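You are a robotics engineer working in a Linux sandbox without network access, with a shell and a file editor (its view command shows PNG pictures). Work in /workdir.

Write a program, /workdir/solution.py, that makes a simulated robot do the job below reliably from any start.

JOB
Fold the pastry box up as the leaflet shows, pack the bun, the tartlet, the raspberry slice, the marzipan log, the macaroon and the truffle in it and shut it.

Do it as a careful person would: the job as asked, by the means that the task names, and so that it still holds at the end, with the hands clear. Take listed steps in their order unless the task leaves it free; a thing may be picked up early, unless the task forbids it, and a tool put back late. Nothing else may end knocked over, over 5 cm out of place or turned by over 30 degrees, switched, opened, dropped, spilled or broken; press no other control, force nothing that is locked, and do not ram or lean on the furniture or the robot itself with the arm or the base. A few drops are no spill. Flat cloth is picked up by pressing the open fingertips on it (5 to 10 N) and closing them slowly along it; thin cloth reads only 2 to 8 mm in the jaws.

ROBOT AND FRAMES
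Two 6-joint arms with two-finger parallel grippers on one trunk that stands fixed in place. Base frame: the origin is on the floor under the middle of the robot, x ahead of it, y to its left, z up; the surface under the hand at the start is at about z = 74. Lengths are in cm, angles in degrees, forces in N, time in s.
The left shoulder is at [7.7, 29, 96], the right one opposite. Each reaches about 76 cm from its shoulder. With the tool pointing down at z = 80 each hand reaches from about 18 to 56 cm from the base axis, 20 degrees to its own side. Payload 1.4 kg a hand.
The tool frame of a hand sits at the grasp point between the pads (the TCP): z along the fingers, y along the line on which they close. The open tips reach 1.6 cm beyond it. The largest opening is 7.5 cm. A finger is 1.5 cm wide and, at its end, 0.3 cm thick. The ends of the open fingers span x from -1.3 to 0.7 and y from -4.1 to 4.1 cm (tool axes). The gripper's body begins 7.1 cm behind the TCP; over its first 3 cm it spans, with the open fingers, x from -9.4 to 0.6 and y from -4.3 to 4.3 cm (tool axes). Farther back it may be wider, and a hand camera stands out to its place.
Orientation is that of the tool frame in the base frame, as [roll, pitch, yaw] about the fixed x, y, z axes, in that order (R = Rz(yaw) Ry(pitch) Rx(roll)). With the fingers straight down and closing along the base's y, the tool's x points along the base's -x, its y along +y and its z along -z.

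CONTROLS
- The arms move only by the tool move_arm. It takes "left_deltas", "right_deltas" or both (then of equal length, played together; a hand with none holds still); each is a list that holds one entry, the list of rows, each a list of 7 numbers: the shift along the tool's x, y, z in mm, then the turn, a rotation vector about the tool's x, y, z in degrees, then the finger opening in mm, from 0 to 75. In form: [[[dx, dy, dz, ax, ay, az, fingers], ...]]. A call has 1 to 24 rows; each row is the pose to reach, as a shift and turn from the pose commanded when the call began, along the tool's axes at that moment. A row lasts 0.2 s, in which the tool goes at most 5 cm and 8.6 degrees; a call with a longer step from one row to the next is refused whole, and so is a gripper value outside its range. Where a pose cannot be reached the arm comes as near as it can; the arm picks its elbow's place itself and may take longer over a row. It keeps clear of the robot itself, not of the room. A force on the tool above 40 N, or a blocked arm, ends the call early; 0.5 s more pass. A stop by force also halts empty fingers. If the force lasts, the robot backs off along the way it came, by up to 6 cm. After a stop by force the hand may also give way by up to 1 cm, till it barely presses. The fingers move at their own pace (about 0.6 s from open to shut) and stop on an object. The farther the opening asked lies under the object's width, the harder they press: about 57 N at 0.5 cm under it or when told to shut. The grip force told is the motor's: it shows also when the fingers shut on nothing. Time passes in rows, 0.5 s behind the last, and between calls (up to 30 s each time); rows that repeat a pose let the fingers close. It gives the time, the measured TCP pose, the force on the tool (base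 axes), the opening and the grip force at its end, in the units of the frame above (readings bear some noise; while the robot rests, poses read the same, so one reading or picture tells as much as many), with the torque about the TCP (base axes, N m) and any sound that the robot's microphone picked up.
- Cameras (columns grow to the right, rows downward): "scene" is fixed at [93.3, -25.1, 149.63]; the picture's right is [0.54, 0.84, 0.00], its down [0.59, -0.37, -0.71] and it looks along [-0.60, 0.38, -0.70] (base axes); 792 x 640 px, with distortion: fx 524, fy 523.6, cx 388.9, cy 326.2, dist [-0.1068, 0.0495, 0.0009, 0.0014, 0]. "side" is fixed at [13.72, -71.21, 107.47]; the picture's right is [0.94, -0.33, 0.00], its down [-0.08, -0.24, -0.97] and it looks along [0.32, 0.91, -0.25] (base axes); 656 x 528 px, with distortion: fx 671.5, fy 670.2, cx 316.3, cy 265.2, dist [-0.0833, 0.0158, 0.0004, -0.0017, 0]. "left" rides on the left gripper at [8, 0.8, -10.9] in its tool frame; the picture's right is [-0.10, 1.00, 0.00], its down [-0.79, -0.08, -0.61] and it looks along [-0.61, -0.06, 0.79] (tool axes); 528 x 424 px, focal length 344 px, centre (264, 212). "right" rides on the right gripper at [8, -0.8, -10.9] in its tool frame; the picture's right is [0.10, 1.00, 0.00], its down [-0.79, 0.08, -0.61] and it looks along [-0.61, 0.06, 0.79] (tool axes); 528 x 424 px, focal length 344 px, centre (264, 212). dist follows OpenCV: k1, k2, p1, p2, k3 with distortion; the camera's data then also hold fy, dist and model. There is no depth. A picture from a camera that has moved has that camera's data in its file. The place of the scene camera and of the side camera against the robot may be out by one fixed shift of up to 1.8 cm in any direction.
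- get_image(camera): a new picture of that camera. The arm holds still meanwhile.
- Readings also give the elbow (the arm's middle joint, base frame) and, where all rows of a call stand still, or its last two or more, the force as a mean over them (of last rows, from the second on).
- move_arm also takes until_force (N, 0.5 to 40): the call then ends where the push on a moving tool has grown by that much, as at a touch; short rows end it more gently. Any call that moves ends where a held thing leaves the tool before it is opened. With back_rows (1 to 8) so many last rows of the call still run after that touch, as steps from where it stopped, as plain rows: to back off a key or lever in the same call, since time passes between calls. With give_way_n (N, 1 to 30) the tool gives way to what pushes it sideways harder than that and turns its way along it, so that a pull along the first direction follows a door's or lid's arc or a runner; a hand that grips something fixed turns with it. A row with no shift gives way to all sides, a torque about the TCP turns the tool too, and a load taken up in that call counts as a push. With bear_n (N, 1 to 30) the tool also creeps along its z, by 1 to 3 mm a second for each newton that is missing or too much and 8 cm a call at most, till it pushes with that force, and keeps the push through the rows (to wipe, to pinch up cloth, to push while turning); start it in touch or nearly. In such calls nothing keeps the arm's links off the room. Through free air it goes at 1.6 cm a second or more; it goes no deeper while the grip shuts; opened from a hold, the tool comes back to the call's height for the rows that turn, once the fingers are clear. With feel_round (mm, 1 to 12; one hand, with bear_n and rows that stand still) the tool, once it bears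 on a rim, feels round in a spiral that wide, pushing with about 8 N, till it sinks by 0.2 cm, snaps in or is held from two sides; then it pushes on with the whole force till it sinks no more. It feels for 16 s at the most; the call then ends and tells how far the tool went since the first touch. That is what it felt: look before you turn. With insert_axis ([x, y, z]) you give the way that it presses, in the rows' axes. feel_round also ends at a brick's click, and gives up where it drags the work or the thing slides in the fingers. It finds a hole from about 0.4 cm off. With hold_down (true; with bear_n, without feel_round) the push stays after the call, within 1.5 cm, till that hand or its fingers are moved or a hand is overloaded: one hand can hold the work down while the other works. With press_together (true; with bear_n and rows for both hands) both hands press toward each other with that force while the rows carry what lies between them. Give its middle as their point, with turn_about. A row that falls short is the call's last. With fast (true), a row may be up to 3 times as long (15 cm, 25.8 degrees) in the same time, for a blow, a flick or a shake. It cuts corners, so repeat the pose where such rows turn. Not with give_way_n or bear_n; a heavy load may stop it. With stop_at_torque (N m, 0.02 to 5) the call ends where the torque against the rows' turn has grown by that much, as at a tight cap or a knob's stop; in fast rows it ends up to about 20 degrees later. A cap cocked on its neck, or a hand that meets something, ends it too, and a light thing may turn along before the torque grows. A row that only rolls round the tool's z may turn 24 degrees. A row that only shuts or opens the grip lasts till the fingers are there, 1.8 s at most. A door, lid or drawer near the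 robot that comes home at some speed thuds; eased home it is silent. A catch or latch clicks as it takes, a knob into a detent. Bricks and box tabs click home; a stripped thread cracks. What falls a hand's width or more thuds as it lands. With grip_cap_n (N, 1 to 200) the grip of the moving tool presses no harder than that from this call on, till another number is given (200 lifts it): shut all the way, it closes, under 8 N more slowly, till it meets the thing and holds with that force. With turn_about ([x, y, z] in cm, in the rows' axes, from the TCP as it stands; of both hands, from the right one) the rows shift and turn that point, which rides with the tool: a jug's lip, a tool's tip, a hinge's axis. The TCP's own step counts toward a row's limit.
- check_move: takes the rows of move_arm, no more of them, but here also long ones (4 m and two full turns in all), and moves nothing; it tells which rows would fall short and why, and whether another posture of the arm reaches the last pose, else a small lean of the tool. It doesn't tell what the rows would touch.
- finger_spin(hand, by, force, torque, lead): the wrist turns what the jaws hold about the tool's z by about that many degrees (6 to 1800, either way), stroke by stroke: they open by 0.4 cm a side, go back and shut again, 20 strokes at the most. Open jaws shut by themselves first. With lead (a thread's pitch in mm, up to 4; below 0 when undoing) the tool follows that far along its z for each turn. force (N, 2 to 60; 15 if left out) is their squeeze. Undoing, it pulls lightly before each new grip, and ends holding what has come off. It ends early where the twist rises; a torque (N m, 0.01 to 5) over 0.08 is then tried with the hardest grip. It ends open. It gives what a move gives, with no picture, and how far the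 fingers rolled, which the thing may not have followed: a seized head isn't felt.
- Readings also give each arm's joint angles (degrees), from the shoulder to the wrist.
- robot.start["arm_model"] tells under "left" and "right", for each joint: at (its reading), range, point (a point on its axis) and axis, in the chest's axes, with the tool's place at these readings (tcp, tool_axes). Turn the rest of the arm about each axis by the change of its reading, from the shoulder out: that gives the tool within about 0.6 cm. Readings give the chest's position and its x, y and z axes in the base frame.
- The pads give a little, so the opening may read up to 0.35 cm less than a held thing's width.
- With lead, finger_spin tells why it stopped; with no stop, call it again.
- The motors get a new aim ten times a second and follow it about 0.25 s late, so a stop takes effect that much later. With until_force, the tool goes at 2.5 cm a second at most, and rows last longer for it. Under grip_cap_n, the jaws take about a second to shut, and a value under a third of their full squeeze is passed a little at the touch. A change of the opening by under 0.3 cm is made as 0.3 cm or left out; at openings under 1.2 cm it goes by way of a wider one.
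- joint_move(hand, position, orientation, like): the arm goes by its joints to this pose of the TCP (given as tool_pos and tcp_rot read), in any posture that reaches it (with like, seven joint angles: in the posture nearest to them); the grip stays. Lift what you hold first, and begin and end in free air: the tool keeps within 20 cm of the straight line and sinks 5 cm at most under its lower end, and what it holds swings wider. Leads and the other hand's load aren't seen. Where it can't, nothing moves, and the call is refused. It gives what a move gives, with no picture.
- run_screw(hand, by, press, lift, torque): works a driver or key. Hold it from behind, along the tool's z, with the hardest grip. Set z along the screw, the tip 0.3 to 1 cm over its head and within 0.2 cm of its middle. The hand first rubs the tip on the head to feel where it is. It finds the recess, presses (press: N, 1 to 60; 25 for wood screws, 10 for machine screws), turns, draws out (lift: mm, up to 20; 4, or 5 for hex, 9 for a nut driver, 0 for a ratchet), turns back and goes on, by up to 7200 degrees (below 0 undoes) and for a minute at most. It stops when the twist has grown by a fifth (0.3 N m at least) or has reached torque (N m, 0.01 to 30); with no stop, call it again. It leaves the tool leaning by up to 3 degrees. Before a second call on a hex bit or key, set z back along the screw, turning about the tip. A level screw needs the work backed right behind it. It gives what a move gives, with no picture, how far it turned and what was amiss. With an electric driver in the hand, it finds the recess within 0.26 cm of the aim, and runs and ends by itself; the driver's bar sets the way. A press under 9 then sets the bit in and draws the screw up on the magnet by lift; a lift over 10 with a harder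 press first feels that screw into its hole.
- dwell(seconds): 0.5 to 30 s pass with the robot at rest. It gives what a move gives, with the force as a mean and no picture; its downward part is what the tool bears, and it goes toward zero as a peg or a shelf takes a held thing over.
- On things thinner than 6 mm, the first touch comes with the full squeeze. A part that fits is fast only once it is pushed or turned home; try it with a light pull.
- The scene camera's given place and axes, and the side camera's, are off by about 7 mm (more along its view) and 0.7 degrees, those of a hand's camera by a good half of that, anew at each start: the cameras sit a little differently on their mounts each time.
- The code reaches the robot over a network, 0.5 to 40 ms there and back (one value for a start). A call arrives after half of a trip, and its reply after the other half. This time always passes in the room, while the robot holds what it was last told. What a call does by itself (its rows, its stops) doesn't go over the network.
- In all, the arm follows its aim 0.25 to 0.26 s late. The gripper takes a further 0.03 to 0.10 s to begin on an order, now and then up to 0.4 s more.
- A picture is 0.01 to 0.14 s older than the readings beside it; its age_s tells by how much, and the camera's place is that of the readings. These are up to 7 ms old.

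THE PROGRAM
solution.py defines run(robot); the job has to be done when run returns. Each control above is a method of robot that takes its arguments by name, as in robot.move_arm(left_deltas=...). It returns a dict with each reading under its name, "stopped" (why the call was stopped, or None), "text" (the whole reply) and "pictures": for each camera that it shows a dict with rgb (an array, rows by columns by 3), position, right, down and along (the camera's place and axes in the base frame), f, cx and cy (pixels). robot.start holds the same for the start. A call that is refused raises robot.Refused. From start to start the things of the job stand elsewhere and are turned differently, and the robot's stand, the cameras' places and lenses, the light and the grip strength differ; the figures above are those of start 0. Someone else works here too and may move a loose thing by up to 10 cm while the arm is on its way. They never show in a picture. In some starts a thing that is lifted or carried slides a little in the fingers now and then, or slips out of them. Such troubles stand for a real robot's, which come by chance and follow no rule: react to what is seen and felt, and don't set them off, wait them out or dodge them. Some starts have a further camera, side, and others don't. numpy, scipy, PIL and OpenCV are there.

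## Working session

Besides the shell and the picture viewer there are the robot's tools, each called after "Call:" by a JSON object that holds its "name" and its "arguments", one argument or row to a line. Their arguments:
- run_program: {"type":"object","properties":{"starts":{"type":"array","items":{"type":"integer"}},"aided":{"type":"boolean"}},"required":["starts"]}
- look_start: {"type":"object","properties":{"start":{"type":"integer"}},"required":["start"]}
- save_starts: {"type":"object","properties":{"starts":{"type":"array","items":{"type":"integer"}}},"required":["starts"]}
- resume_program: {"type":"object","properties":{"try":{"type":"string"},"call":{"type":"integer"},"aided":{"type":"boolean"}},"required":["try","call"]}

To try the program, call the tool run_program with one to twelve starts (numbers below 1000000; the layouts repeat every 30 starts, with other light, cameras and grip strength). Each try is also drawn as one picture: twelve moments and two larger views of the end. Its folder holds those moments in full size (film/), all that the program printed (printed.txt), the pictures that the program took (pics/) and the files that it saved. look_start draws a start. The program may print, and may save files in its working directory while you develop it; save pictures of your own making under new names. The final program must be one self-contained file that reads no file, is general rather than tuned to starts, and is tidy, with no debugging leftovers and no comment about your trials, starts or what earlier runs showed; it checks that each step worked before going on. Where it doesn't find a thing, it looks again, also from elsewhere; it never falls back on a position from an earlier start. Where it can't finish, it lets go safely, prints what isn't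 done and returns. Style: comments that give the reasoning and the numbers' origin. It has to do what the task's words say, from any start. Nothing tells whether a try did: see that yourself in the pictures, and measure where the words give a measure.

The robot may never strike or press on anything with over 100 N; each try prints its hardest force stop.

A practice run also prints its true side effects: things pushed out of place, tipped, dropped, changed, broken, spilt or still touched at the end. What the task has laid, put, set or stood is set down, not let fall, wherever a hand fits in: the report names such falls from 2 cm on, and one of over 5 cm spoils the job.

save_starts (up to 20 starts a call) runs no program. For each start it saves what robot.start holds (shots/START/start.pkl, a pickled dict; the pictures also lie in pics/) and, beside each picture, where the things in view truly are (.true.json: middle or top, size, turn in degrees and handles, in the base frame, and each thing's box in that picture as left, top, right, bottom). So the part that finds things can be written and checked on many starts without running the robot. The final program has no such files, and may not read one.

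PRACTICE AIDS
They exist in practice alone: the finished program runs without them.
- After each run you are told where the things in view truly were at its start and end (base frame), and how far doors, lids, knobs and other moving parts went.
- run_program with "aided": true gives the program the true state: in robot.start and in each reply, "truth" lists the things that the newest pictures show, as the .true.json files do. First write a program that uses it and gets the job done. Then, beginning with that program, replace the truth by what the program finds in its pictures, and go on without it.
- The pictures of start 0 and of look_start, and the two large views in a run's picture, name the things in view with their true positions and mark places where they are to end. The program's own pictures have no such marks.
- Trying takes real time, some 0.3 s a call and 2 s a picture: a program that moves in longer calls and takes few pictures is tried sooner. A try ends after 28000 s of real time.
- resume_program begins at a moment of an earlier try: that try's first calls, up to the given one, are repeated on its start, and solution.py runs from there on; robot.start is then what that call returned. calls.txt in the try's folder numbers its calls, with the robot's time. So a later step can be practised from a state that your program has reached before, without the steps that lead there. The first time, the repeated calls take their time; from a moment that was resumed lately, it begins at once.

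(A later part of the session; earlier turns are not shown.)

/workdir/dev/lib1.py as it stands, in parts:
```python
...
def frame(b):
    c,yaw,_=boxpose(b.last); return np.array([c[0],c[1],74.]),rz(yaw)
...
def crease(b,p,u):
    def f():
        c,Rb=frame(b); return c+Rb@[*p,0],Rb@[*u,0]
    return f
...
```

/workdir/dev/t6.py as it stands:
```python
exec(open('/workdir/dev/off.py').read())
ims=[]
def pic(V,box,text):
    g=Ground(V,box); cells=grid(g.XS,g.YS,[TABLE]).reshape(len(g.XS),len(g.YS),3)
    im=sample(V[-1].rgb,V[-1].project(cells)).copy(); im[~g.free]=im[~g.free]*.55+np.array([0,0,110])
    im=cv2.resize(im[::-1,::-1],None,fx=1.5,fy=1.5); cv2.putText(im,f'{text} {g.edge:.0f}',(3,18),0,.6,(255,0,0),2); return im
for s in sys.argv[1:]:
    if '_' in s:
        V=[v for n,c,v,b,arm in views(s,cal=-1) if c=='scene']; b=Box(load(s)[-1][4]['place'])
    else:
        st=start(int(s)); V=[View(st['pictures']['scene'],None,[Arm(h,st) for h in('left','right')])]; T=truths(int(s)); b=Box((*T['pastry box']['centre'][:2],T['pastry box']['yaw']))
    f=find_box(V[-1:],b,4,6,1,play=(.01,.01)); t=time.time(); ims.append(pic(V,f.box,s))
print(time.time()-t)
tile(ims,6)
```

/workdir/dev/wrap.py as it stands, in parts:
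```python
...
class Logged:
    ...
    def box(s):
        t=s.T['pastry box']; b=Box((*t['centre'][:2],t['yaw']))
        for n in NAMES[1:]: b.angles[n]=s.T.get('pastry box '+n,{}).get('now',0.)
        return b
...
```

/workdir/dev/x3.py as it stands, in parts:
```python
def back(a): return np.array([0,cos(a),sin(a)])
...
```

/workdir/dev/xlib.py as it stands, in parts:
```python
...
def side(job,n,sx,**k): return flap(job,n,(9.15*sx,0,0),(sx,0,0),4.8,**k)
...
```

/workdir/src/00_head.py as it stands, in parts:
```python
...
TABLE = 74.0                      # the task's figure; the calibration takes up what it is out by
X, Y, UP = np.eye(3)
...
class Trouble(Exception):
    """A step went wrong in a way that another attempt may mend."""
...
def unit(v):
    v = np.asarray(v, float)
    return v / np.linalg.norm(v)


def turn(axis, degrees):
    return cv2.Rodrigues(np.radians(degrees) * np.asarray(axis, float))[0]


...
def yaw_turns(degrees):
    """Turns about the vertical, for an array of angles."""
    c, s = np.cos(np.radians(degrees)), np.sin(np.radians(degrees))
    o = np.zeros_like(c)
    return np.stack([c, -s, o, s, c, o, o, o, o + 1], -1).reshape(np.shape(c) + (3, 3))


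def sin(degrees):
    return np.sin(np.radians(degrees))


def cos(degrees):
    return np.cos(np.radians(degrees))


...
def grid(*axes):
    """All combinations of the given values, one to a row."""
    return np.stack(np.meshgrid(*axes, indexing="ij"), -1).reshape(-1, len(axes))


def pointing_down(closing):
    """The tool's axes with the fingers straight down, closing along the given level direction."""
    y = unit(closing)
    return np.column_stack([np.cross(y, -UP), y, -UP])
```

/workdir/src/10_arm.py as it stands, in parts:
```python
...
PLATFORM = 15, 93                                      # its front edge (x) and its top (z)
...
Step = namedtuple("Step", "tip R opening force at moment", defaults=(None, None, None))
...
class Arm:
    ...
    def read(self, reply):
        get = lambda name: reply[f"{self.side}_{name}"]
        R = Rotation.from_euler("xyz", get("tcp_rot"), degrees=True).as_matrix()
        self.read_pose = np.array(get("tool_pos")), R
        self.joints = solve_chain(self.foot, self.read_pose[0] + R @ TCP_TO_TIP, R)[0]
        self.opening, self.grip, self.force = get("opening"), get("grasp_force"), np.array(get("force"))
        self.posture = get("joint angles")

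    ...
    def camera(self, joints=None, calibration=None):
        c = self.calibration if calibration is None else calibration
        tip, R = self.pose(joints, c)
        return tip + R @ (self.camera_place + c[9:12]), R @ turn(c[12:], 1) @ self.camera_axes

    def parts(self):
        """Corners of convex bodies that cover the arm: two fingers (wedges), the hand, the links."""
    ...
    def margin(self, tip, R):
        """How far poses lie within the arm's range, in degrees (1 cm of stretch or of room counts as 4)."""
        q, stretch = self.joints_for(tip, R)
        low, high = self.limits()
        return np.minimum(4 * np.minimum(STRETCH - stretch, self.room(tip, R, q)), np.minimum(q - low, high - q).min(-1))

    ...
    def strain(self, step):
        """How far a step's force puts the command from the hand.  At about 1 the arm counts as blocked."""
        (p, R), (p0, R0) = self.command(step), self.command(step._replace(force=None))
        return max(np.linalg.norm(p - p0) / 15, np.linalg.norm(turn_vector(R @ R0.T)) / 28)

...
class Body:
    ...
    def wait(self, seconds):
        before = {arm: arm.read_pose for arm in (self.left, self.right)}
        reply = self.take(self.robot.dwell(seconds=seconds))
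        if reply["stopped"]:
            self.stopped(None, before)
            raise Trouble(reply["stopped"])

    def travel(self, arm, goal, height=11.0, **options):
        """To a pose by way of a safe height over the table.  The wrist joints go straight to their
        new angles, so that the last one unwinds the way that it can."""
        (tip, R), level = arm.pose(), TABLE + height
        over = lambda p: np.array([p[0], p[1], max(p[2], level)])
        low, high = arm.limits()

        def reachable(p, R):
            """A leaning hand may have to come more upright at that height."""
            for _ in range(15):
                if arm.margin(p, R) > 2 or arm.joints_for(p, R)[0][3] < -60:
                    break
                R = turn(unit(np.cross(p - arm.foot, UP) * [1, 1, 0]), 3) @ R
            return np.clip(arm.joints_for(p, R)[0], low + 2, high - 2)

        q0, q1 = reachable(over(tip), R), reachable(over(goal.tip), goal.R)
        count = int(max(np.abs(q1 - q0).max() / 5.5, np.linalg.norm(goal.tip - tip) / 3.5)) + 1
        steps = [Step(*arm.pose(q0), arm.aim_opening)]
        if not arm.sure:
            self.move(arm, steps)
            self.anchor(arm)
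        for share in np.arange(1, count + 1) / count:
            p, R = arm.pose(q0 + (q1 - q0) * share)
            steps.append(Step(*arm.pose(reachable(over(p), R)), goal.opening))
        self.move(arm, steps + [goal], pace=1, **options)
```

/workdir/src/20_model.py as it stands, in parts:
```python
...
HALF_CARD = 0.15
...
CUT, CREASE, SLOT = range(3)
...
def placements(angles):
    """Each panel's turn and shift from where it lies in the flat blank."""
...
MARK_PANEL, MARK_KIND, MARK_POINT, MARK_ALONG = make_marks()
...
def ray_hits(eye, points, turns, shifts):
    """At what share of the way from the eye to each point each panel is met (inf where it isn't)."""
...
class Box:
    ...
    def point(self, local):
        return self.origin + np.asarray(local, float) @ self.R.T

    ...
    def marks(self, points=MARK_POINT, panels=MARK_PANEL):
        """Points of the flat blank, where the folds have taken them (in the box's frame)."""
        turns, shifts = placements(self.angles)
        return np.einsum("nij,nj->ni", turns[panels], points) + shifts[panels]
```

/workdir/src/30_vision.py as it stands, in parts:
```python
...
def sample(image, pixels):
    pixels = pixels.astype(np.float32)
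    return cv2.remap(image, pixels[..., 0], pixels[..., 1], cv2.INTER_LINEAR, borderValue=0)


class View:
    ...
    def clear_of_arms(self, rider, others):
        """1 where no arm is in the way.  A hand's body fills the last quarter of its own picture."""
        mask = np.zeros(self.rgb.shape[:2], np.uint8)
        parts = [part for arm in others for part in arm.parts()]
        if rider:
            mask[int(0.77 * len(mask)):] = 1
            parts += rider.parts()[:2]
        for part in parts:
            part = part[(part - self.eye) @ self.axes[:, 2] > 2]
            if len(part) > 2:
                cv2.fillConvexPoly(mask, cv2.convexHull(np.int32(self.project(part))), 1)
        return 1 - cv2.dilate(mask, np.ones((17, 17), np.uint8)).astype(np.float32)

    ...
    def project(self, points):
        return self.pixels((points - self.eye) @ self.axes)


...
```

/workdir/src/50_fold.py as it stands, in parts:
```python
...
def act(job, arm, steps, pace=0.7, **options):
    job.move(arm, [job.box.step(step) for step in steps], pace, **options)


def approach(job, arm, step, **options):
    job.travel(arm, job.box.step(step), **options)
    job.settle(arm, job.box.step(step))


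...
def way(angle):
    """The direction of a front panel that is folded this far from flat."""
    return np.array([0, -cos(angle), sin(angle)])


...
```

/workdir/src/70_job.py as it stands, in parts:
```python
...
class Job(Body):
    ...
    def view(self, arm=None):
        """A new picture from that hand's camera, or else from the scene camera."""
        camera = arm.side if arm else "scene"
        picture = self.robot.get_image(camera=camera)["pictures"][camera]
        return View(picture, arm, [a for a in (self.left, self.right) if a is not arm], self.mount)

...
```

View /tmp/m.png

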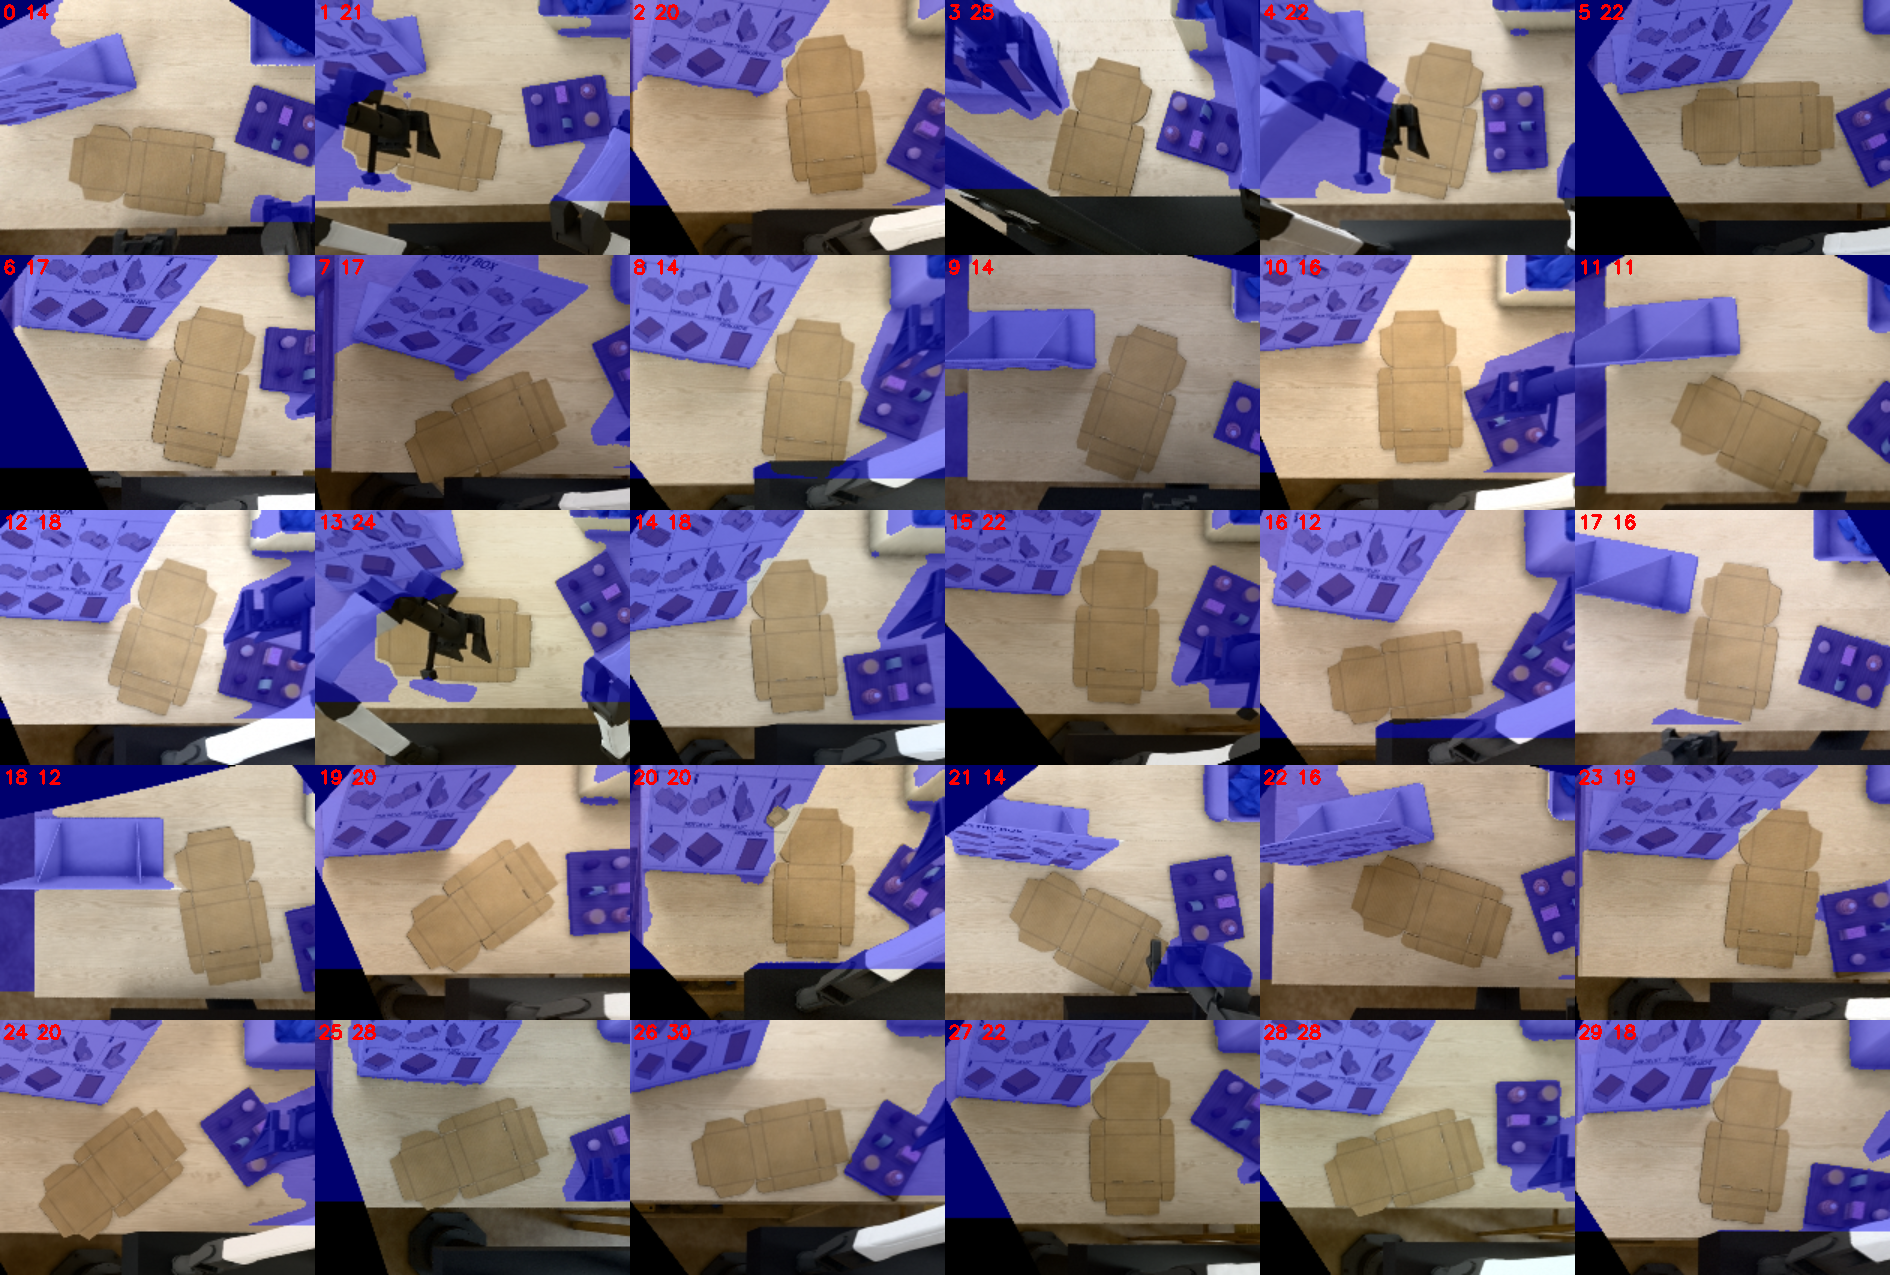

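```bash
cd /workdir; cat > src/45_ground.py <<'E'
# ---------------------------------------------------------------------------------- the free table

class Ground:
    """Where the table is bare, from pictures of the scene camera with the arms in different places."""
    CELL = 0.5
    XS, YS = np.arange(5, 90, CELL), np.arange(-45, 80, CELL)

    def __init__(self, views, box):
        cells = grid(self.XS, self.YS, [TABLE]).reshape(len(self.XS), len(self.YS), 3)
        under = ray_hits(1e4 * UP, (cells.reshape(-1, 3) - box.origin) @ box.R, *placements(box.angles))
        off_blank = self.distance(np.isfinite(under.min(0)).reshape(cells.shape[:2]))
        seen, bare, dark = np.any([self.classify(view, cells, off_blank) for view in views], 0)
        blank = off_blank < 1.3
        # The near edge runs across the robot's front.  The box may overhang it.
        firm = self.shape(bare | blank & seen, cv2.MORPH_OPEN, 1.5)[:, (self.YS > 0) & (self.YS < 55)]
        self.edge = np.percentile([self.XS[column.argmax()] for column in firm.T if column.any()], 20)
        near = self.XS < self.edge + 2

        # A hidden cell is taken to be like the nearest one seen.  Slivers of table colour are no room,
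        # and specks such as knots in the wood are no obstacles.
        nearest = tuple(distance_transform_edt(~seen, return_distances=False, return_indices=True))
        free = self.shape(bare[nearest] | blank, cv2.MORPH_OPEN, 1.5)
        labels = cv2.connectedComponents(np.uint8(free), connectivity=4)[1]
        free = self.shape(labels == labels.flat[off_blank.argmin()], cv2.MORPH_CLOSE, 1)
        free[near] = True
        # The board is the one broad dark patch.  A hand may pass over it, but not over what else there is.
        board = (dark & ~bare)[nearest] & ~free
        self.board = self.shape(self.shape(board, cv2.MORPH_CLOSE, 3), cv2.MORPH_OPEN, 6)
        self.room = [self.distance(~clear) - self.distance(clear) for clear in (free, free | (self.distance(self.board) < 5))]

    def distance(self, mask):
        return distance_transform_edt(~mask) * self.CELL

    def shape(self, mask, how, radius):
        disc = cv2.getStructuringElement(cv2.MORPH_ELLIPSE, (int(2 * radius / self.CELL) + 1,) * 2)
        return cv2.morphologyEx(np.uint8(mask), how, disc) > 0

    def classify(self, view, cells, off_blank):
        """The cells seen, those bare, and those of dark wood.  The table's colour drifts with the glare,
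        so it is learnt round the blank and followed outward."""
        uv = view.project(cells)
        seen = sample(view.free, uv) > 0.9
        colour = np.stack([sample(view.tan, uv), sample(cv2.blur(view.light, (3, 3)), uv)], -1)
        expected = np.median(colour[seen & (off_blank > 1.3) & (off_blank < 4)], 0)
        spread = lambda a: cv2.GaussianBlur(a, (0, 0), 7 / self.CELL).reshape(a.shape)
        for reach in (4, 7, 10, 14, 18, 24, 30, 40):
            tan, light = np.moveaxis(colour - expected, -1, 0)
            # The leaflet is 0.15 bluer than the table; shade makes the table a little redder as well as darker.
            bare = seen & (abs(tan + 0.15 * light) < 0.055) & (light > -0.4) & (light < 0.2)
            trusted = np.float32(bare & (off_blank > 1.3) & (off_blank < reach))[..., None]
            expected = (spread(colour * trusted) + 1e-3 * expected) / (spread(trusted) + 1e-3)
        return seen, bare, seen & (tan > 0.08) & (light < -0.45)

    def room_for(self, places, points):
        """How near, at each place of the box, these points of its frame come to an obstacle (below 0
        inside one).  The pastries on their board are 3 cm high, and the leaflet leans back."""
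        room = np.full(len(places), np.inf)
        c, s = cos(places[:, 2]), sin(places[:, 2])
        for x, y, z in points:
            i = np.clip((places[:, 0] + c * x - s * y - self.XS[0]) / self.CELL + 0.5, 0, len(self.XS) - 1).astype(int)
            k = np.clip((places[:, 1] + s * x + c * y - self.YS[0]) / self.CELL + 0.5, 0, len(self.YS) - 1).astype(int)
            room = np.minimum(room, self.room[int(z > 3.3)][i, k] + 0.2 * max(z, 0))
        return room


E
python - <<'E'
s=open('/workdir/src/30_vision.py').read()
s=s.replace("parts = [part for arm in others for part in arm.parts()]","parts = [part for arm in others for part in arm.parts()] + [grid((0, PLATFORM[0]), (-42, 42), (88, PLATFORM[1]))]")
s=s.replace('"""1 where no arm is in the way.','"""1 where no part of the robot is in the way.')
open('/workdir/src/30_vision.py','w').write(s)
s=open('/workdir/dev/t6.py').read()
s=s.replace("im[~g.free]=im[~g.free]*.55+np.array([0,0,110])","o=g.room[0]<0; im[o]=im[o]*.55+np.array([0,0,110]); o=g.room[1]<0; im[o]=im[o]*.7+np.array([70,0,0]); im[g.board,1]=160; im[np.argmin(abs(g.XS-g.edge))]=255").replace("fx=1.5,fy=1.5","fx=1.25,fy=1.25")
open('/workdir/dev/t6.py','w').write(s)
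E
python dev/t6.py 060_start3 060_start7 060_start10 060_start14 060_start22 060_start26 0 1 2 4 5 6 8 9 11 12 16 17 18 20 21 23 25 29
```

```text
0.17059683799743652
```

View /tmp/m.png

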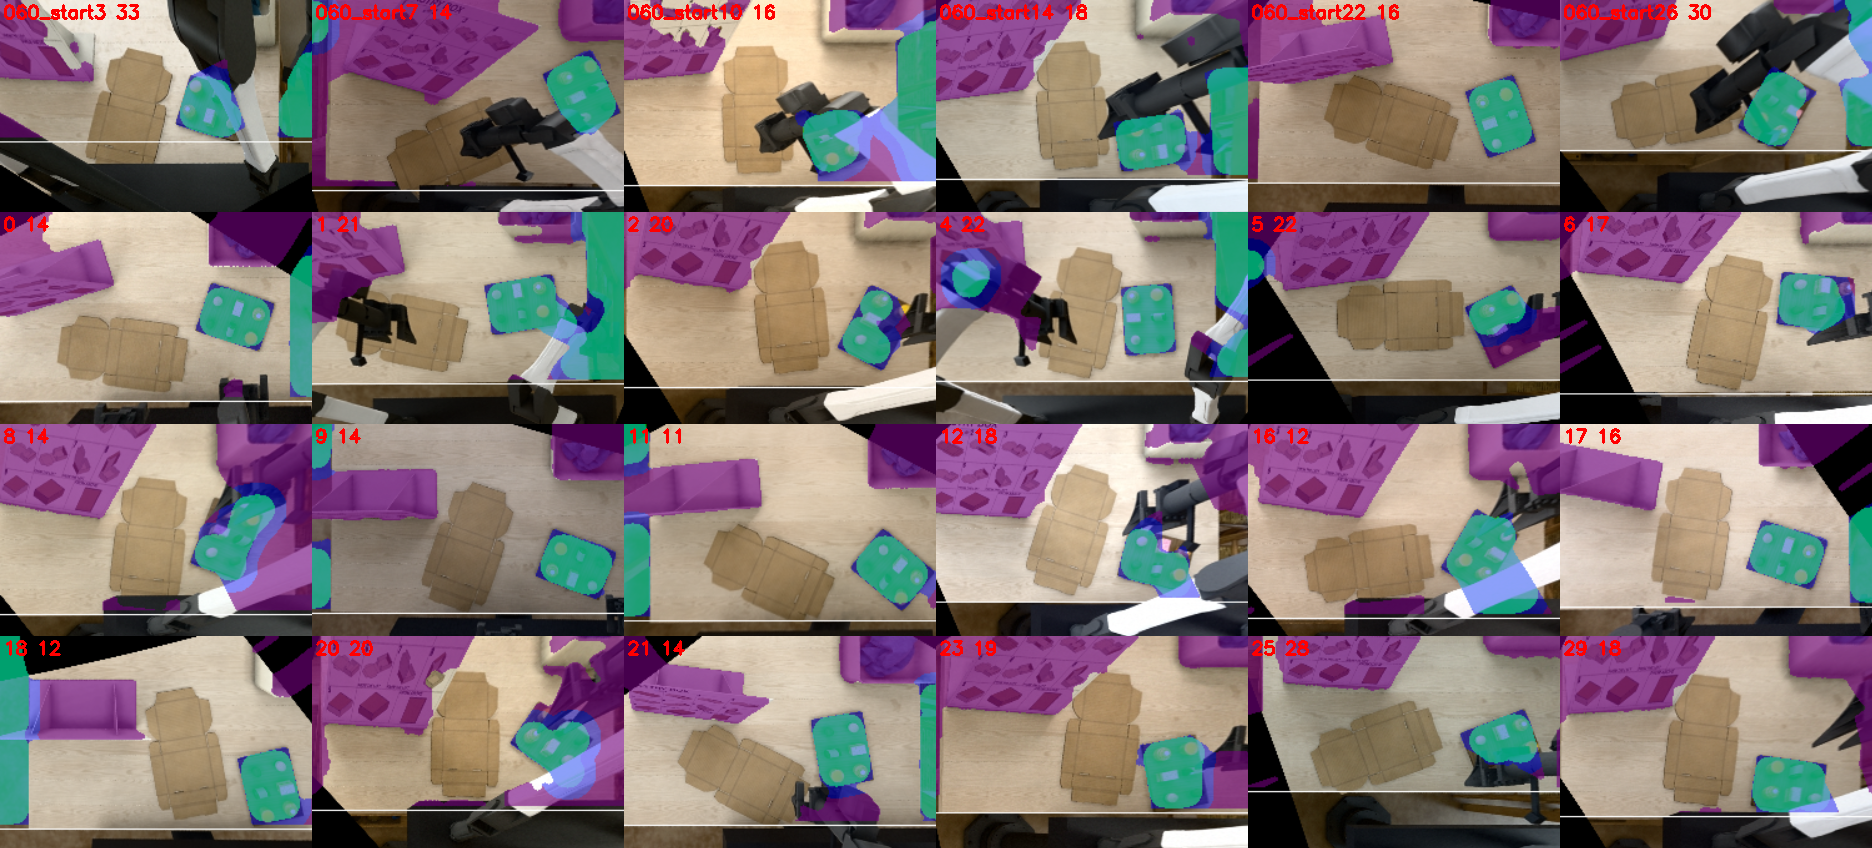

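```bash
cd /workdir; cp src/50_fold.py dev/old_50_fold.py; python - <<'E'
s=open('/workdir/src/45_ground.py').read()
s=s.replace('''        # The near edge runs across the robot's front.  The box may overhang it.
''','''        # The near edge runs across the robot's front, and the blank lies on the table.
''')
s=s.replace('''        self.edge = np.percentile([self.XS[column.argmax()] for column in firm.T if column.any()], 20)
        near = self.XS < self.edge + 2
''','''        firsts = [self.XS[column.argmax()] for column in firm.T if column.any()]
        self.edge = min(np.percentile(firsts, 20), box.point(box.marks())[:, 0].min() + 5)
''')
old=s[s.index("        free[near] = True"):s.index("    def distance(")]
new='''        # The board is the one broad dark patch.  A hand may pass over it, but not over what else there is.
        # The box may overhang the near edge, where all but the board is the floor or the robot itself.
        board = (dark & ~bare)[nearest] & ~free & (self.XS > self.edge + 2)[:, None]
        self.board = self.shape(self.shape(board, cv2.MORPH_CLOSE, 3), cv2.MORPH_OPEN, 6)
        by_board = self.distance(self.board) < 5
        free |= (self.XS < self.edge + 14)[:, None] & ~by_board
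        self.room = [self.distance(~clear) - self.distance(clear) for clear in (free, free | by_board)]

'''
s=s.replace(old,new); open('/workdir/src/45_ground.py','w').write(s)

s=open('/workdir/src/10_arm.py').read()
s=s.replace('''    def travel(self, arm, goal, height=11.0, **options):''','''    def travel(self, arm, goal, height, **options):''')
open('/workdir/src/10_arm.py','w').write(s)
E
cat > src/50_plan.py <<'E'
# -------------------------------------------------------------------------- a place for each step

# No one place of the box suits every fold, and the table has little room to spare.  So each step
# names its needs: for a hand, the poses (in the box's frame) of each way in which it could be done.
Need = namedtuple("Need", "arm ways")
COMFORT = np.array([6.0, 1.5, 2.0])     # to spare: degrees in the joints, cm to obstacles, cm to the table's edge


def margins(arm, step, places):
    turns = yaw_turns(places[:, 2])
    return arm.margin(np.c_[places[:, :2], np.full(len(places), TABLE)] + turns @ step.tip, turns @ step.R)


def hand_points(arm, step):
    """The hand's outermost points: fingertips, finger roots and plates, camera."""
    half = step.opening / 2
    points = [(x, sign * (half + y), z) for x, y, z in ((0, 0.3, 0), (0, 1.4, -3.5), (0, 2.8, -8), (-9.4, 2.8, -7)) for sign in (1, -1)]
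    return step.tip + np.array(points + [arm.camera_place + 2.5 * X]) @ step.R.T


def box_comfort(ground, box, places):
    room = ground.room_for(places, box.marks()[MARK_KIND == CUT][::4])
    return room / COMFORT[1], (places[:, 0] - 7 - ground.edge) / COMFORT[2]


def comfort(ground, box, places, needs):
    """How well each place suits the needs (1 is well, 0 is barely), and the best way for each need."""
    total, chosen = np.minimum(np.minimum(*box_comfort(ground, box, places)), 1.8), []
    for arm, ways in needs:
        scores = []
        for steps in ways.values():
            score = np.where(total > -1.5, 3.0, -2)
            for step in steps:
                live = np.flatnonzero(score > -1.5)
                parts = [score[live], margins(arm, step, places[live]) / COMFORT[0],
                         ground.room_for(places[live], hand_points(arm, step)) / COMFORT[1] + 0.5]
                if step.force is not None and step.force[2] < -5:     # a press needs the table under it
                    parts.append((places[live, 0] + (yaw_turns(places[live, 2]) @ step.at)[:, 0] - ground.edge) / COMFORT[2])
                score[live] = np.min(parts, 0)
            scores.append(score)
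        # Ways are listed best first; a later one has to be clearly easier.
        preferred = np.argmax(np.minimum(scores, 1) - 0.02 * np.arange(len(ways))[:, None], 0)
        total = np.minimum(total, np.max(scores, 0))
        chosen.append([list(ways)[k] for k in preferred])
    return total, chosen


def plan_slide(ground, box, arm, grips, needs):
    """The place that suits the needs best, and the grip and the path that take the box there."""
    axes = [np.arange(box.place[k] - (box.place[k] - low) // 1, high) for k, low, high in ((0, 22, 56), (1, 0, 46))]
    axes.append(box.place[2] + np.arange(-129, 130, 3))
    places = grid(*axes)
    index = np.arange(len(places)).reshape([len(axis) for axis in axes])
    start = np.abs(places - box.place).sum(1).argmin()
    room, support = box_comfort(ground, box, places)
    toll = 1 + 6 * np.clip(1.5 - room, 0, 10) ** 2 + 6 * np.clip(-1 - support, 0, 10) ** 2
    a, b = (np.concatenate([np.moveaxis(index, k, 0)[part].ravel() for k in range(3)]) for part in (slice(-1), slice(1, None)))

    routes = []
    for step in grips.values():
        dear = toll + 10 * np.clip(4 - margins(arm, step, places), 0, 30) ** 2
        graph = coo_matrix(((dear[a] + dear[b]) / 2, (a, b)), shape=(len(places),) * 2)
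        routes.append((*dijkstra(graph, directed=False, indices=start, return_predecessors=True), dear))
    costs = np.array([cost + dear[start] for cost, _, dear in routes])
    goals = np.flatnonzero((room > -0.5) & (support > -0.5) & (costs.min(0) < costs.min() + 3000))
    if not len(goals):
        return -np.inf, None, None
    worth = comfort(ground, box, places[goals], needs)[0]
    best = np.argmax(worth - 0.25 * np.log1p(costs.min(0)[goals] / 30))
    choice = costs[:, goals[best]].argmin()
    path = [goals[best]]
    while path[-1] != start:
        path.append(routes[choice][1][path[-1]])
    # A running mean takes the stairs out of the grid's path.
    path = places[path[::-1]]
    padded = np.pad(path, ((2, 4), (0, 0)), "edge")
    return worth[best], list(grips)[choice], np.mean([padded[k:k + len(path) + 2] for k in range(5)], 0)


E
cat > src/55_fold.py <<'E'
# ----------------------------------------------------------------------------------------- folding

# All poses from here on are in the box's frame.  A crease that is held for some seconds keeps about
# 0.62 of its angle beyond the first 6 degrees, so each fold goes far past its aim.
FREE_GRIP = 200                  # the cap that lifts the cap
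FLIPS = (1, -1)                  # the two ways round in which a hand can close across a line
SKEWS = (0, 12, 22, 30)          # leaning about the closing line adds to the reach


def rest_after(angle):
    return 0.62 * (angle - 6)


def sink(press):
    """How far below the surface the tips read under a press: the pads and the links give."""
    return 0.2 + 0.022 * press


class Hinge(namedtuple("Hinge", "point out flip skew", defaults=(0,))):
    """Poses about a crease.  The flat flap lies along `out` from `point`; the hand closes across the
    crease, with its outer finger on the flap's side."""

    def step(self, u, z, roll, opening, anchor=0.0, press=0.0, share=None):
        """The hand rolled so that its outer finger rises.  The point that lies u outward of the crease
        and z above it is the inner tip (anchor -1), the outer one (1) or between; `share` says the same
        of where the hand presses down."""
        out = np.array(self.out, float)
        R = turn(np.cross(out, UP), roll) @ pointing_down(self.flip * out)
        half = self.flip * R[:, 1] * opening / 2
        tip = self.point + u * out + z * UP - anchor * half - 0.65 * sin(self.skew) * R[:, 2]
        at = tip + (anchor if share is None else share) * half * (1 + 0.4 / max(opening, 2))
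        return Step(tip, R @ turn(Y, -self.skew), opening, -press * UP, at)

    def gripping(self, angle, opening, depth=1.3, press=0.0):
        """The hand lined up with the flap at this angle, its tips `depth` from the crease."""
        return self.step(depth * cos(angle), depth * sin(angle), angle - 90, opening, press=press)._replace(at=np.array(self.point))


def hovering(step):
    return step._replace(tip=np.r_[step.tip[:2], max(step.tip[2], 7.5 + abs(step.R[2, 1]) * step.opening / 2)], force=None)


# Flaps that lie on the table: where the hand works on the crease, the way out, and the flap's length.
FLAPS = {
    "left side": ((-9.15, 0, 0), (-1, 0, 0), 4.8), "right side": ((9.15, 0, 0), (1, 0, 0), 4.8),
    "left lid wing": ((-8.67, 22, 0), (-1, 0, 0), 3.96), "right lid wing": ((8.67, 22, 0), (1, 0, 0), 3.96),
    "lid flap": ((0, 28.3, 0), (0, 1, 0), 3.97), "wall top": ((0, -12.96, 0), (0, -1, 0), 5.37),
}


def hinges(name):
    return [Hinge(*FLAPS[name][:2], flip) for flip in FLIPS]


def pinch_step(hinge, angle, inside, roll, opening, share=-1.0, inward=6):
    """The inner tip presses on the card.  Its friction and the arm's inward push bear the squeeze, until
    the flap is steep enough (35 degrees) to stop that tip in the corner."""
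    flat = np.clip((35 - angle - 1.3 * roll) / 10, 0, 1)
    press = 17 + 5 * flat
    step = hinge.step(-inside, HALF_CARD - sink(press) + 0.3 * sin(max(roll, 0)), roll, opening, -1, press, share)
    return step._replace(force=step.force - inward * flat * np.array(hinge.out))


def pinch_poses(hinge, length, top):
    landing = pinch_step(hinge, 0, 6.8 - length, 0, 7.5)
    return [hovering(landing), landing, pinch_step(hinge, 0, 0.7, top, length)]


def pinch_up(job, hinge, length, angle, top=32, inside=0.7, slack=0.8, squeeze=12):
    """Lifts a flap off the table.  The inner tip holds the blank down just inside the crease, the outer
    one squeezes on the flap's edge, and the hand rolls about the inner one.  The squeeze is light and
    ends `slack` short of the flap's length, so that the card can't buckle."""
    arm = job.left

    def feasible(roll):
        step = job.box.step(pinch_step(hinge, angle, inside, roll, length + inside))
        return arm.strain(step) < 0.9 and arm.margin(step.tip, step.R) > 2

    top = next((roll - 2 for roll in range(14, top + 1, 2) if not feasible(roll)), top)
    level = -2.3                                          # the inner tip stands on card, the outer on the table
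    landing, snug, shut = max(6.8 - length * cos(angle), inside), min(length + inside, 7.5), length - slack
    job.approach(arm, hinge.step(-landing, max(1.2, length * sin(angle) + 0.6), level, 7.5, -1))
    job.act(arm, [hinge.step(-landing, 0, level, 7.5, -1), pinch_step(hinge, 0, landing, level, 7.5, -0.65, 0)], 0.2)
    job.act(arm, [pinch_step(hinge, 0, inside, -3, snug, -0.65, 0)] * 3)
    job.act(arm, [pinch_step(hinge, 0, inside, -3, snug, -0.65)._replace(opening=shut)] * 4, 0.3, grip_cap_n=12)
    for roll in np.linspace(0, top, int(top / 12) + 2)[1:]:
        inside = max(arm.opening - length, 0)
        job.act(arm, [pinch_step(hinge, angle, inside, roll, arm.opening)._replace(opening=shut)], 0.15, grip_cap_n=squeeze)
        job.wait(5 if roll == top else 1.5)
    # The press goes first: opening under it would wedge the inner tip into the table.
    job.act(arm, [hinge.step(-inside, 0.1, top, arm.opening, -1)._replace(opening=shut)], 0.4)
    job.act(arm, [hinge.step(-inside - 0.3, 0.8, top, 6.5, -1), hinge.step(-2, 2, 0, 7.5, -1), hinge.step(-2, 7, 0, 7.5, -1)],
            grip_cap_n=FREE_GRIP)


def overfold_poses(hinge, length, top):
    return [hinge.step(length + 1.5, 2, -12, 5, 1), hinge.gripping(78, 0), hinge.gripping(top, 0, press=6), hinge.gripping(90, 4, 8)]


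def overfold(job, hinge, length, angle, top, least=1.2):
    """Takes a raised flap by its faces, the tips `least` from the crease, and folds it to `top`.
    Pressing down at the crease keeps the rest of the box from tipping up."""
    arm = job.left
    lean = next((a for a in np.arange(np.clip(70 - angle, 0, 25), 0, -2) if job.fits(arm, hinge.step(length + 1, 3, -a, 5, 1))), 0)
    # The outer tip goes as far under the flap as the table lets it.
    u, z = length * cos(angle), length * sin(angle)
    overlap = min(z / cos(lean) - 0.1, length - least)
    u, z = u - overlap * sin(lean), z - overlap * cos(lean) - 0.2
    opening = min(overlap * np.tan(np.radians(abs(90 - lean - angle))) + 2.6, 7)
    outside = lambda gap, back: hinge.step(u + gap + back * sin(lean), z + back * cos(lean), -lean, opening, 1)
    job.approach(arm, outside(0.9, overlap + 1))
    job.act(arm, [outside(0.9, 0), outside(0, 0)], 0.3)
    # The shutting fingers draw the flap into line with them, and the blank slides to suit.
    job.box.place[:2] += (job.box.R @ hinge.out)[:2] * (u - z * np.tan(np.radians(lean)) - opening / 2 / cos(lean))
    depth = length - overlap
    job.act(arm, [hinge.gripping(90 - lean, 0, (z + opening / 2 * sin(lean)) / cos(lean))] * 2 + [hinge.gripping(90 - lean, 0, depth)] * 3)
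    if arm.opening < 0.08:                                # card reads 0.2
        raise Trouble("the fingers missed a flap")
    hold = 8
    if overlap < 2:
        top, hold = min(top, 105), 3                      # too little in hand for the full fold
    top = next((a for a in range(top, 70, -1) if job.fits(arm, hinge.gripping(a, 0, depth), 1)), 70)
    job.act(arm, [hinge.gripping(a, 0, depth, press=6) for a in np.linspace(90 - lean, top, 6)], 0.5)
    job.wait(hold)
    loose = max(rest_after(top) + 10, 90 - lean)
    job.act(arm, [hinge.gripping(a, 0, depth, press=3) for a in np.linspace(top, loose, 4)]
            + [hinge.gripping(loose, 4, depth)] * 2 + [hinge.gripping(loose, 4, length + 1.5), hinge.gripping(90, 4, 8)])


def flatten_step(hinge, length, angle, z, press=0.0, wider=0.0):
    """The hand astride a flap, the inner tip standing a flap's length inside the crease and the outer
    pad on the flap's back."""
    inside, roll = length + 0.1, np.clip(angle - 80, 3, 28)
    if angle > 90 + roll:
        opening = (HALF_CARD * (1 + cos(angle)) + inside * sin(angle)) / sin(angle - roll)
    else:
        opening = inside * cos(roll) + length * cos(angle - roll) + HALF_CARD
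    return hinge.step(-inside - press * roll / 860, z, roll, min(opening + wider, 7.5), -1, press)


def flatten_poses(hinge, length):
    return [flatten_step(hinge, length, 75, 7, 0, 1.2), flatten_step(hinge, length, 160, 0, 16)]


def flatten(job, hinge, length, angle, top=160):
    """Squeezes a standing flap down further than a hand that holds it could lean.  It gets within about
    8 degrees of `top`."""
    at, low = lambda *a: flatten_step(hinge, length, *a), HALF_CARD - sink(16) + 0.1
    job.approach(job.left, at(angle, 6, 0, 1.2))
    job.act(job.left, [at(angle, 1, 0, 1.2), at(angle, 0.2, 0, 1.2), at(angle, low, 16, 1.2), at(angle, low, 16, 0.6)], 0.3)
    job.act(job.left, [at(a, low, 16) for a in np.repeat(np.linspace(angle, top, 12), 2)], 0.3)
    job.wait(8)
    job.act(job.left, [at(top, 0.2)] * 2 + [at(a, 0.5) for a in np.linspace(top, 90, 5)] + [at(90, 1, 0, 1), at(90, 7, 0, 1)], 0.5)


def holding(flip, skew, x, y, roll, press):
    """Shut fingertips that press the box on the table, or hover 2 cm over that spot."""
    return Hinge((x, y, 0), (0, -1, 0), flip, skew).step(0, HALF_CARD - sink(press) if press else 2, roll, 0, 0, press)


def hold_need(arm, *spot):
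    return Need(arm, {(flip, skew, *spot): [hovering(holding(flip, skew, *spot, 0)), holding(flip, skew, *spot, 15)]
                      for skew in SKEWS for flip in FLIPS})


def hold_down(job, arm, way):
    job.approach(arm, holding(*way, 0))
    job.act(arm, [holding(*way, 4), holding(*way, 15)], 0.25)


def let_go(job, arm, way):
    job.act(arm, [holding(*way, 0), hovering(holding(*way, 0))], 0.4)


# The ears: the corner that each turns about, and how far it is folded.  The front ones are to lean
# on the front wall, and the back ones must not overhang the back wall's crease.
EARS = {"right back ear": (1, 1, 153), "left back ear": (-1, 1, 153), "left front ear": (-1, -1, 130), "right front ear": (1, -1, 130)}


def ear_step(name, flip, angle, opening, z=2.6):
    """The grip is far enough out for the fingers' plates to pass over the side wall."""
    sx, sy, _ = EARS[name]
    along = turn(UP, angle * sx * sy) @ (sy * Y)
    return Step(np.array([9.15 * sx, 7.82 * sy, z]) + along * (3.4 if flip > 0 else 4.8), pointing_down(flip * np.cross(UP, along)), opening)


def ear_need(arm, name):
    return Need(arm, {flip: [ear_step(name, flip, 0, 3, 7.5)] + [ear_step(name, flip, a, 0) for a in np.linspace(0, EARS[name][2] - 6, 6)]
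                      for flip in FLIPS})


def fold_ear(job, name, flip):
    arm, angle, at = job.left, job.box.angles[name], lambda *a: ear_step(name, flip, *a)
    job.approach(arm, at(angle, 3.4, 6.5))
    job.act(arm, [at(angle, 3.4)] + [at(angle, 0)] * 4, 0.5)
    if arm.opening < 0.08:
        raise Trouble(f"the fingers missed the {name}")
    top = next((a for a in range(EARS[name][2], 90, -2) if job.fits(arm, at(a, 0), 1)), 90)
    job.act(arm, [at(a, 0) for a in np.linspace(angle, top, 22)])
    job.wait(8)
    rest = job.box.angles[name] = rest_after(top)
    job.act(arm, [at(a, 0) for a in np.linspace(top, rest, 8)] + [at(rest, 2.5)] * 3 + [at(rest, 2.5, 8)])


# ---------------------------------------------------------------------------------- the front wall

# The wall top and the inner wall, creased beforehand, stand up from the front wall like a hook.  The
# left hand holds the base down.  The right one raises the wall against the ears with its outer
# finger, and closes the other over the hook to push it down inside, till its tabs click into the base.

def forward(angle):
    """The direction of a front panel that is folded this far from flat."""
    return np.array([0, -cos(angle), sin(angle)])


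def hook_step(way, front, angle, opening, depth=2.6, force=0.0):
    step = Hinge(-8.15 * Y + 4.81 * forward(front), (0, -1, 0), *way).gripping(angle, opening, depth)
    return step._replace(force=force * forward(front + 90), at=step.tip)


def scoop_step(way, y, z, lean, opening, inward=0.0, down=0.0):
    """The outer tip at (y, z)."""
    return Hinge((0, 0, 0), (0, -1, 0), *way).step(-y, z, -lean, opening, 1, 0, 0)._replace(force=inward * Y - down * UP)


def under_wall(front, push):
    """The outer tip 1.3 cm below the wall's top edge, whichever of the two touches first."""
    _, y, z = -8.15 * Y + 4.81 * forward(front) + HALF_CARD * forward(front - 90) - 1.3 * forward(max(front, 50))
    return y, z, 40, 7.5, push * sin(front), -push * cos(front)


def on_wall(front, push):
    """The outer tip low on the wall, so that the inner one can come down far enough later."""
    _, y, z = -8.15 * Y + 2.2 * forward(front) + HALF_CARD * forward(front - 90)
    return y, z, np.interp(front, (50, 90), (46, 58)), 7.5, push * sin(front), -push * cos(front) / 2


def tucking(top, inner, inward, down):
    """The outer tip on the upright wall and the inner one 3.9 cm along the inner wall."""
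    _, y, z = 0.68 * forward(90 + top) + 3.9 * forward(90 + top + inner) + HALF_CARD * forward(top + inner) + [0, 0.15, 4.81]
    rise = max(z - 2.2, 0)
    return -8.3, z - rise, np.degrees(np.arctan2(rise, y)), np.hypot(rise, y), inward, down


def front_need(arm):
    def poses(way):
        return [hook_step(way, 0, 62, 4, 7), hook_step(way, 0, 62, 0), hook_step(way, 58, 90, 0), scoop_step(way, -14.5, 0.8, 40, 7.5),
                scoop_step(way, *on_wall(90, 0)), scoop_step(way, -8.3, 1, 0, 2.4), scoop_step(way, -9, 6.5, 10, 4)]
    return Need(arm, {(flip, skew): poses((flip, skew)) for skew in SKEWS for flip in FLIPS})


def lift_front(job, way, top=58):
    """Draws the front wall up by its hook, till it rests high enough for a fingertip to go under it."""
    arm, front, hook = job.right, job.box.angles["front wall"], job.hook()
    at = lambda *a, **k: hook_step(way, *a, **k)
    angle = min(front + hook, 90)
    job.approach(arm, at(front, angle, 4, 7))
    job.act(arm, [at(front, angle, 4)] + [at(front, angle, 0)] * 4)
    if arm.opening < 0.08:
        raise Trouble("the fingers missed the inner wall")
    job.act(arm, [at(a, min(a + hook, 90), 0, force=4) for a in np.linspace(front, top, 6)], 0.3)
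    job.wait(5)
    rest = rest_after(top)
    job.act(arm, [at(rest, 90, 0)] + [at(rest, 90, 4)] * 2 + [at(rest, 85, 4, 7)])


def raise_front(job, way):
    """Pushes the front wall upright once.  It springs back to about 52 degrees."""
    arm, front, at = job.right, job.box.angles["front wall"], lambda *a: scoop_step(way, *a)
    y, z = under_wall(front, 0)[:2]
    job.approach(arm, at(y - 3, z + 4, 40, 7.5))
    job.act(arm, [at(y - 2.2, z + 1, 40, 7.5), at(y - 1.7, z - 0.3, 40, 7.5)], 0.4)
    job.act(arm, [at(y, z - 0.2, 40, 7.5)], 0.2)
    job.act(arm, [at(*under_wall(a, 5)) for a in np.linspace(front, 90, 5)[1:]], 0.12)
    job.wait(4)
    job.act(arm, [at(*under_wall(a, 0)) for a in (80, 65, 50)] + [at(-13.5, 3.5, 40, 7.5), at(-14, 6, 40, 7.5)], 0.4)


def lock_front(job, way):
    arm, front, at = job.right, job.box.angles["front wall"], lambda *a: scoop_step(way, *a)
    y, z = on_wall(front, 0)[:2]
    job.approach(arm, at(y - 4, z + 3, 46, 7.5))
    job.act(arm, [at(y - 2, z, 46, 7.5)], 0.4)
    job.act(arm, [at(*on_wall(a, 8)) for a in np.linspace(front, 90, 3)], 0.2)
    # The hook drags the ears inward as it comes over them; easing off once lets them spring back.
    path = [on_wall(90, 8)] + [tucking(*stage) for stage in (
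        (50, 0, 8, 0), (90, 0, 8, 5), (90, 15, 8, 9), (75, 0, 8, 4), (90, 0, 8, 5), (90, 20, 8, 9), (90, 40, 6, 11), (90, 55, 4, 11), (90, 67, 3, 11))]
    for a, b in zip(path, path[1:]):
        job.act(arm, [at(*stage) for stage in np.linspace(a, b, 6)[1:]], 0.3)
    job.act(arm, [at(-8.3, 1, 0, 1, 0, 3)._replace(opening=0)] * 6)
    job.act(arm, [at(-9, 1.9, 0, 2.4)] * 3)
    job.act(arm, [at(-9.5, 1.9, 0, 6)] * 3 + [at(-9.5, 6.5, 10, 6)], 0.4)


# ----------------------------------------------------------------------- the back wall and the lid

def backward(angle):
    return np.array([0, cos(angle), sin(angle)])


def flap_step(flip, back, opening, depth=2.0):
    """A grip on the lid's flap, with the back wall and the lid raised as one by `back`."""
    return Hinge(8.15 * Y + 20.15 * backward(back), (0, 1, 0), flip).gripping(min(82 + back, 138), opening, depth)


def push_step(skew, angle, along, slope, gap=0.0):
    """Shut fingertips, pointing down at `slope`, `along` cm up the outside of the lid, which stands at
    `angle` to the table.  The back wall takes 0.82 of that angle until it is upright.  While the lid is
    flatter than the fingers' backs (20 degrees), its end rests on them."""
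    off = HALF_CARD + 0.3 + gap + (15.35 - along) * np.tan(np.radians(max(slope + 20 - angle, 0)))
    z = unit(skew * X - backward(slope))
    x = unit(-X + z * z[0])
    return Step(8.15 * Y + 4.8 * backward(min(0.82 * angle, 90)) + along * backward(angle) + off * backward(angle - 90),
                np.column_stack([x, np.cross(z, x), z]), 0)


def behind_lid(skew, angle):
    """The first poses of a push: over the lid's end, under it, and by its outside."""
    _, y, z = 8.15 * Y + 4.8 * backward(0.82 * angle) + 15.35 * backward(angle)
    near = push_step(skew, angle, 13, 40, 0.5)
    return [push_step(skew, angle, 13, 70)._replace(tip=np.array([0, y + 3.7, z + 7])),
            near._replace(tip=np.array([0, y + 2, max(near.tip[2], 4)])), near]


def raising_step(skew, angle):
    return push_step(skew, angle, np.interp(angle, (65, 90), (13, 12)), np.interp(angle, (40, 115), (40, 60)))


def shutting_step(skew, angle):
    return push_step(skew, angle, np.interp(angle, (55, 100), (12, 9)), np.interp(angle, (55, 160), (42, 60)))


def tucker_step(way, y, z):
    return Hinge((0, 0, 0), (0, -1, 0), *way).step(-y, z, -45, 0)


def lid_needs(job):
    """What the left hand needs to lift the lid by its flap and to push it, and the right one to hold the
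    base and to guide the flap in."""
    pushes = lambda skew: behind_lid(skew, 18) + [raising_step(skew, 115)] + [shutting_step(skew, a) for a in (100, 160, 192)]
    return [Need(job.left, {flip: [flap_step(flip, 0, 4, 6)] + [flap_step(flip, back, 0) for back in (0, 30, 60)] for flip in FLIPS}),
            Need(job.left, {skew: pushes(skew) for skew in (0.5, 0.4, 0.6, 0.3, 0.7)}),
            hold_need(job.right, 0, -2.5, -22),
            Need(job.right, {(flip, skew): [tucker_step((flip, skew), *p) for p in ((-10, 4), (-6.4, 6.9))] for skew in SKEWS for flip in FLIPS})]


def lift_lid(job, flip):
    """Lifts the lid by its flap, till it rests high enough for the fingers to go under it."""
    arm, back, at = job.left, job.box.angles["back wall"], lambda *a: flap_step(flip, *a)
    job.approach(arm, at(back, 4, 6))
    job.act(arm, [at(back, 4)] + [at(back, 0)] * 4)
    if arm.opening < 0.08:
        raise Trouble("the fingers missed the lid's flap")
    top = next((a for a in range(65, 40, -1) if job.fits(arm, at(a, 0), 1)), 40)
    job.act(arm, [at(a, 0) for a in np.linspace(back, top, 12)], 0.5)
    job.wait(5)
    job.act(arm, [at(a, 0) for a in np.linspace(top, 37, 6)] + [at(37, 4)] * 2 + [at(37, 4, 7)])


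def get_behind_lid(job, skew):
    over, *under = behind_lid(skew, job.lid())
    job.approach(job.left, over)
    job.act(job.left, under, 0.5)


def leave_lid(job, skew, angle):
    over, under, _ = behind_lid(skew, angle)
    job.act(job.left, [under._replace(tip=under.tip + Y), over._replace(tip=over.tip + Y)], 0.5)


def raise_back(job, skew):
    start = job.lid()
    get_behind_lid(job, skew)
    job.act(job.left, [raising_step(skew, a) for a in np.linspace(start, 115, 14)], 0.3)
    job.wait(6)
    job.act(job.left, [raising_step(skew, a) for a in np.linspace(115, 45, 8)], 0.5)
    leave_lid(job, skew, 45)


def shut_lid(job, skew, way):
    """The left hand pushes the lid over, which trails it by 5 degrees.  The right one stops the box from
    sliding, and then presses the flap in as its edge comes down on the front wall."""
    left, right = job.left, job.right
    push = lambda *angles: job.act(left, [shutting_step(skew, a) for a in angles], 0.15)
    tuck = lambda *points: job.act(right, [tucker_step(way, *p) for p in points], 0.15)
    job.approach(right, tucker_step(way, -10.5, 4.5))
    tuck((-8.6, 3.8))
    start = job.lid()
    get_behind_lid(job, skew)
    job.act(left, [shutting_step(skew, a) for a in np.linspace(start, 158, 18)], 0.25)
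    push(163, 168)
    job.act(right, [tucker_step(way, -10, 4.5), tucker_step(way, -9.5, 6.9)], 0.3)
    tuck((-6.4, 6.9))
    push(174)
    tuck((-6.5, 5.7))
    push(179)
    tuck((-9.5, 6.5))
    push(185, 192)
    job.wait(8)
    push(185, 178)
    job.act(right, [tucker_step(way, -14, 9)])
    job.act(left, [push_step(skew, 178, 9, 60, 5)], 0.15)


E
git -C /workdir status 2>/dev/null | head -1; rm src/50_fold.py; ls src
```

```text
00_head.py
10_arm.py
20_model.py
30_vision.py
40_calibrate.py
45_ground.py
50_plan.py
55_fold.py
70_job.py
```

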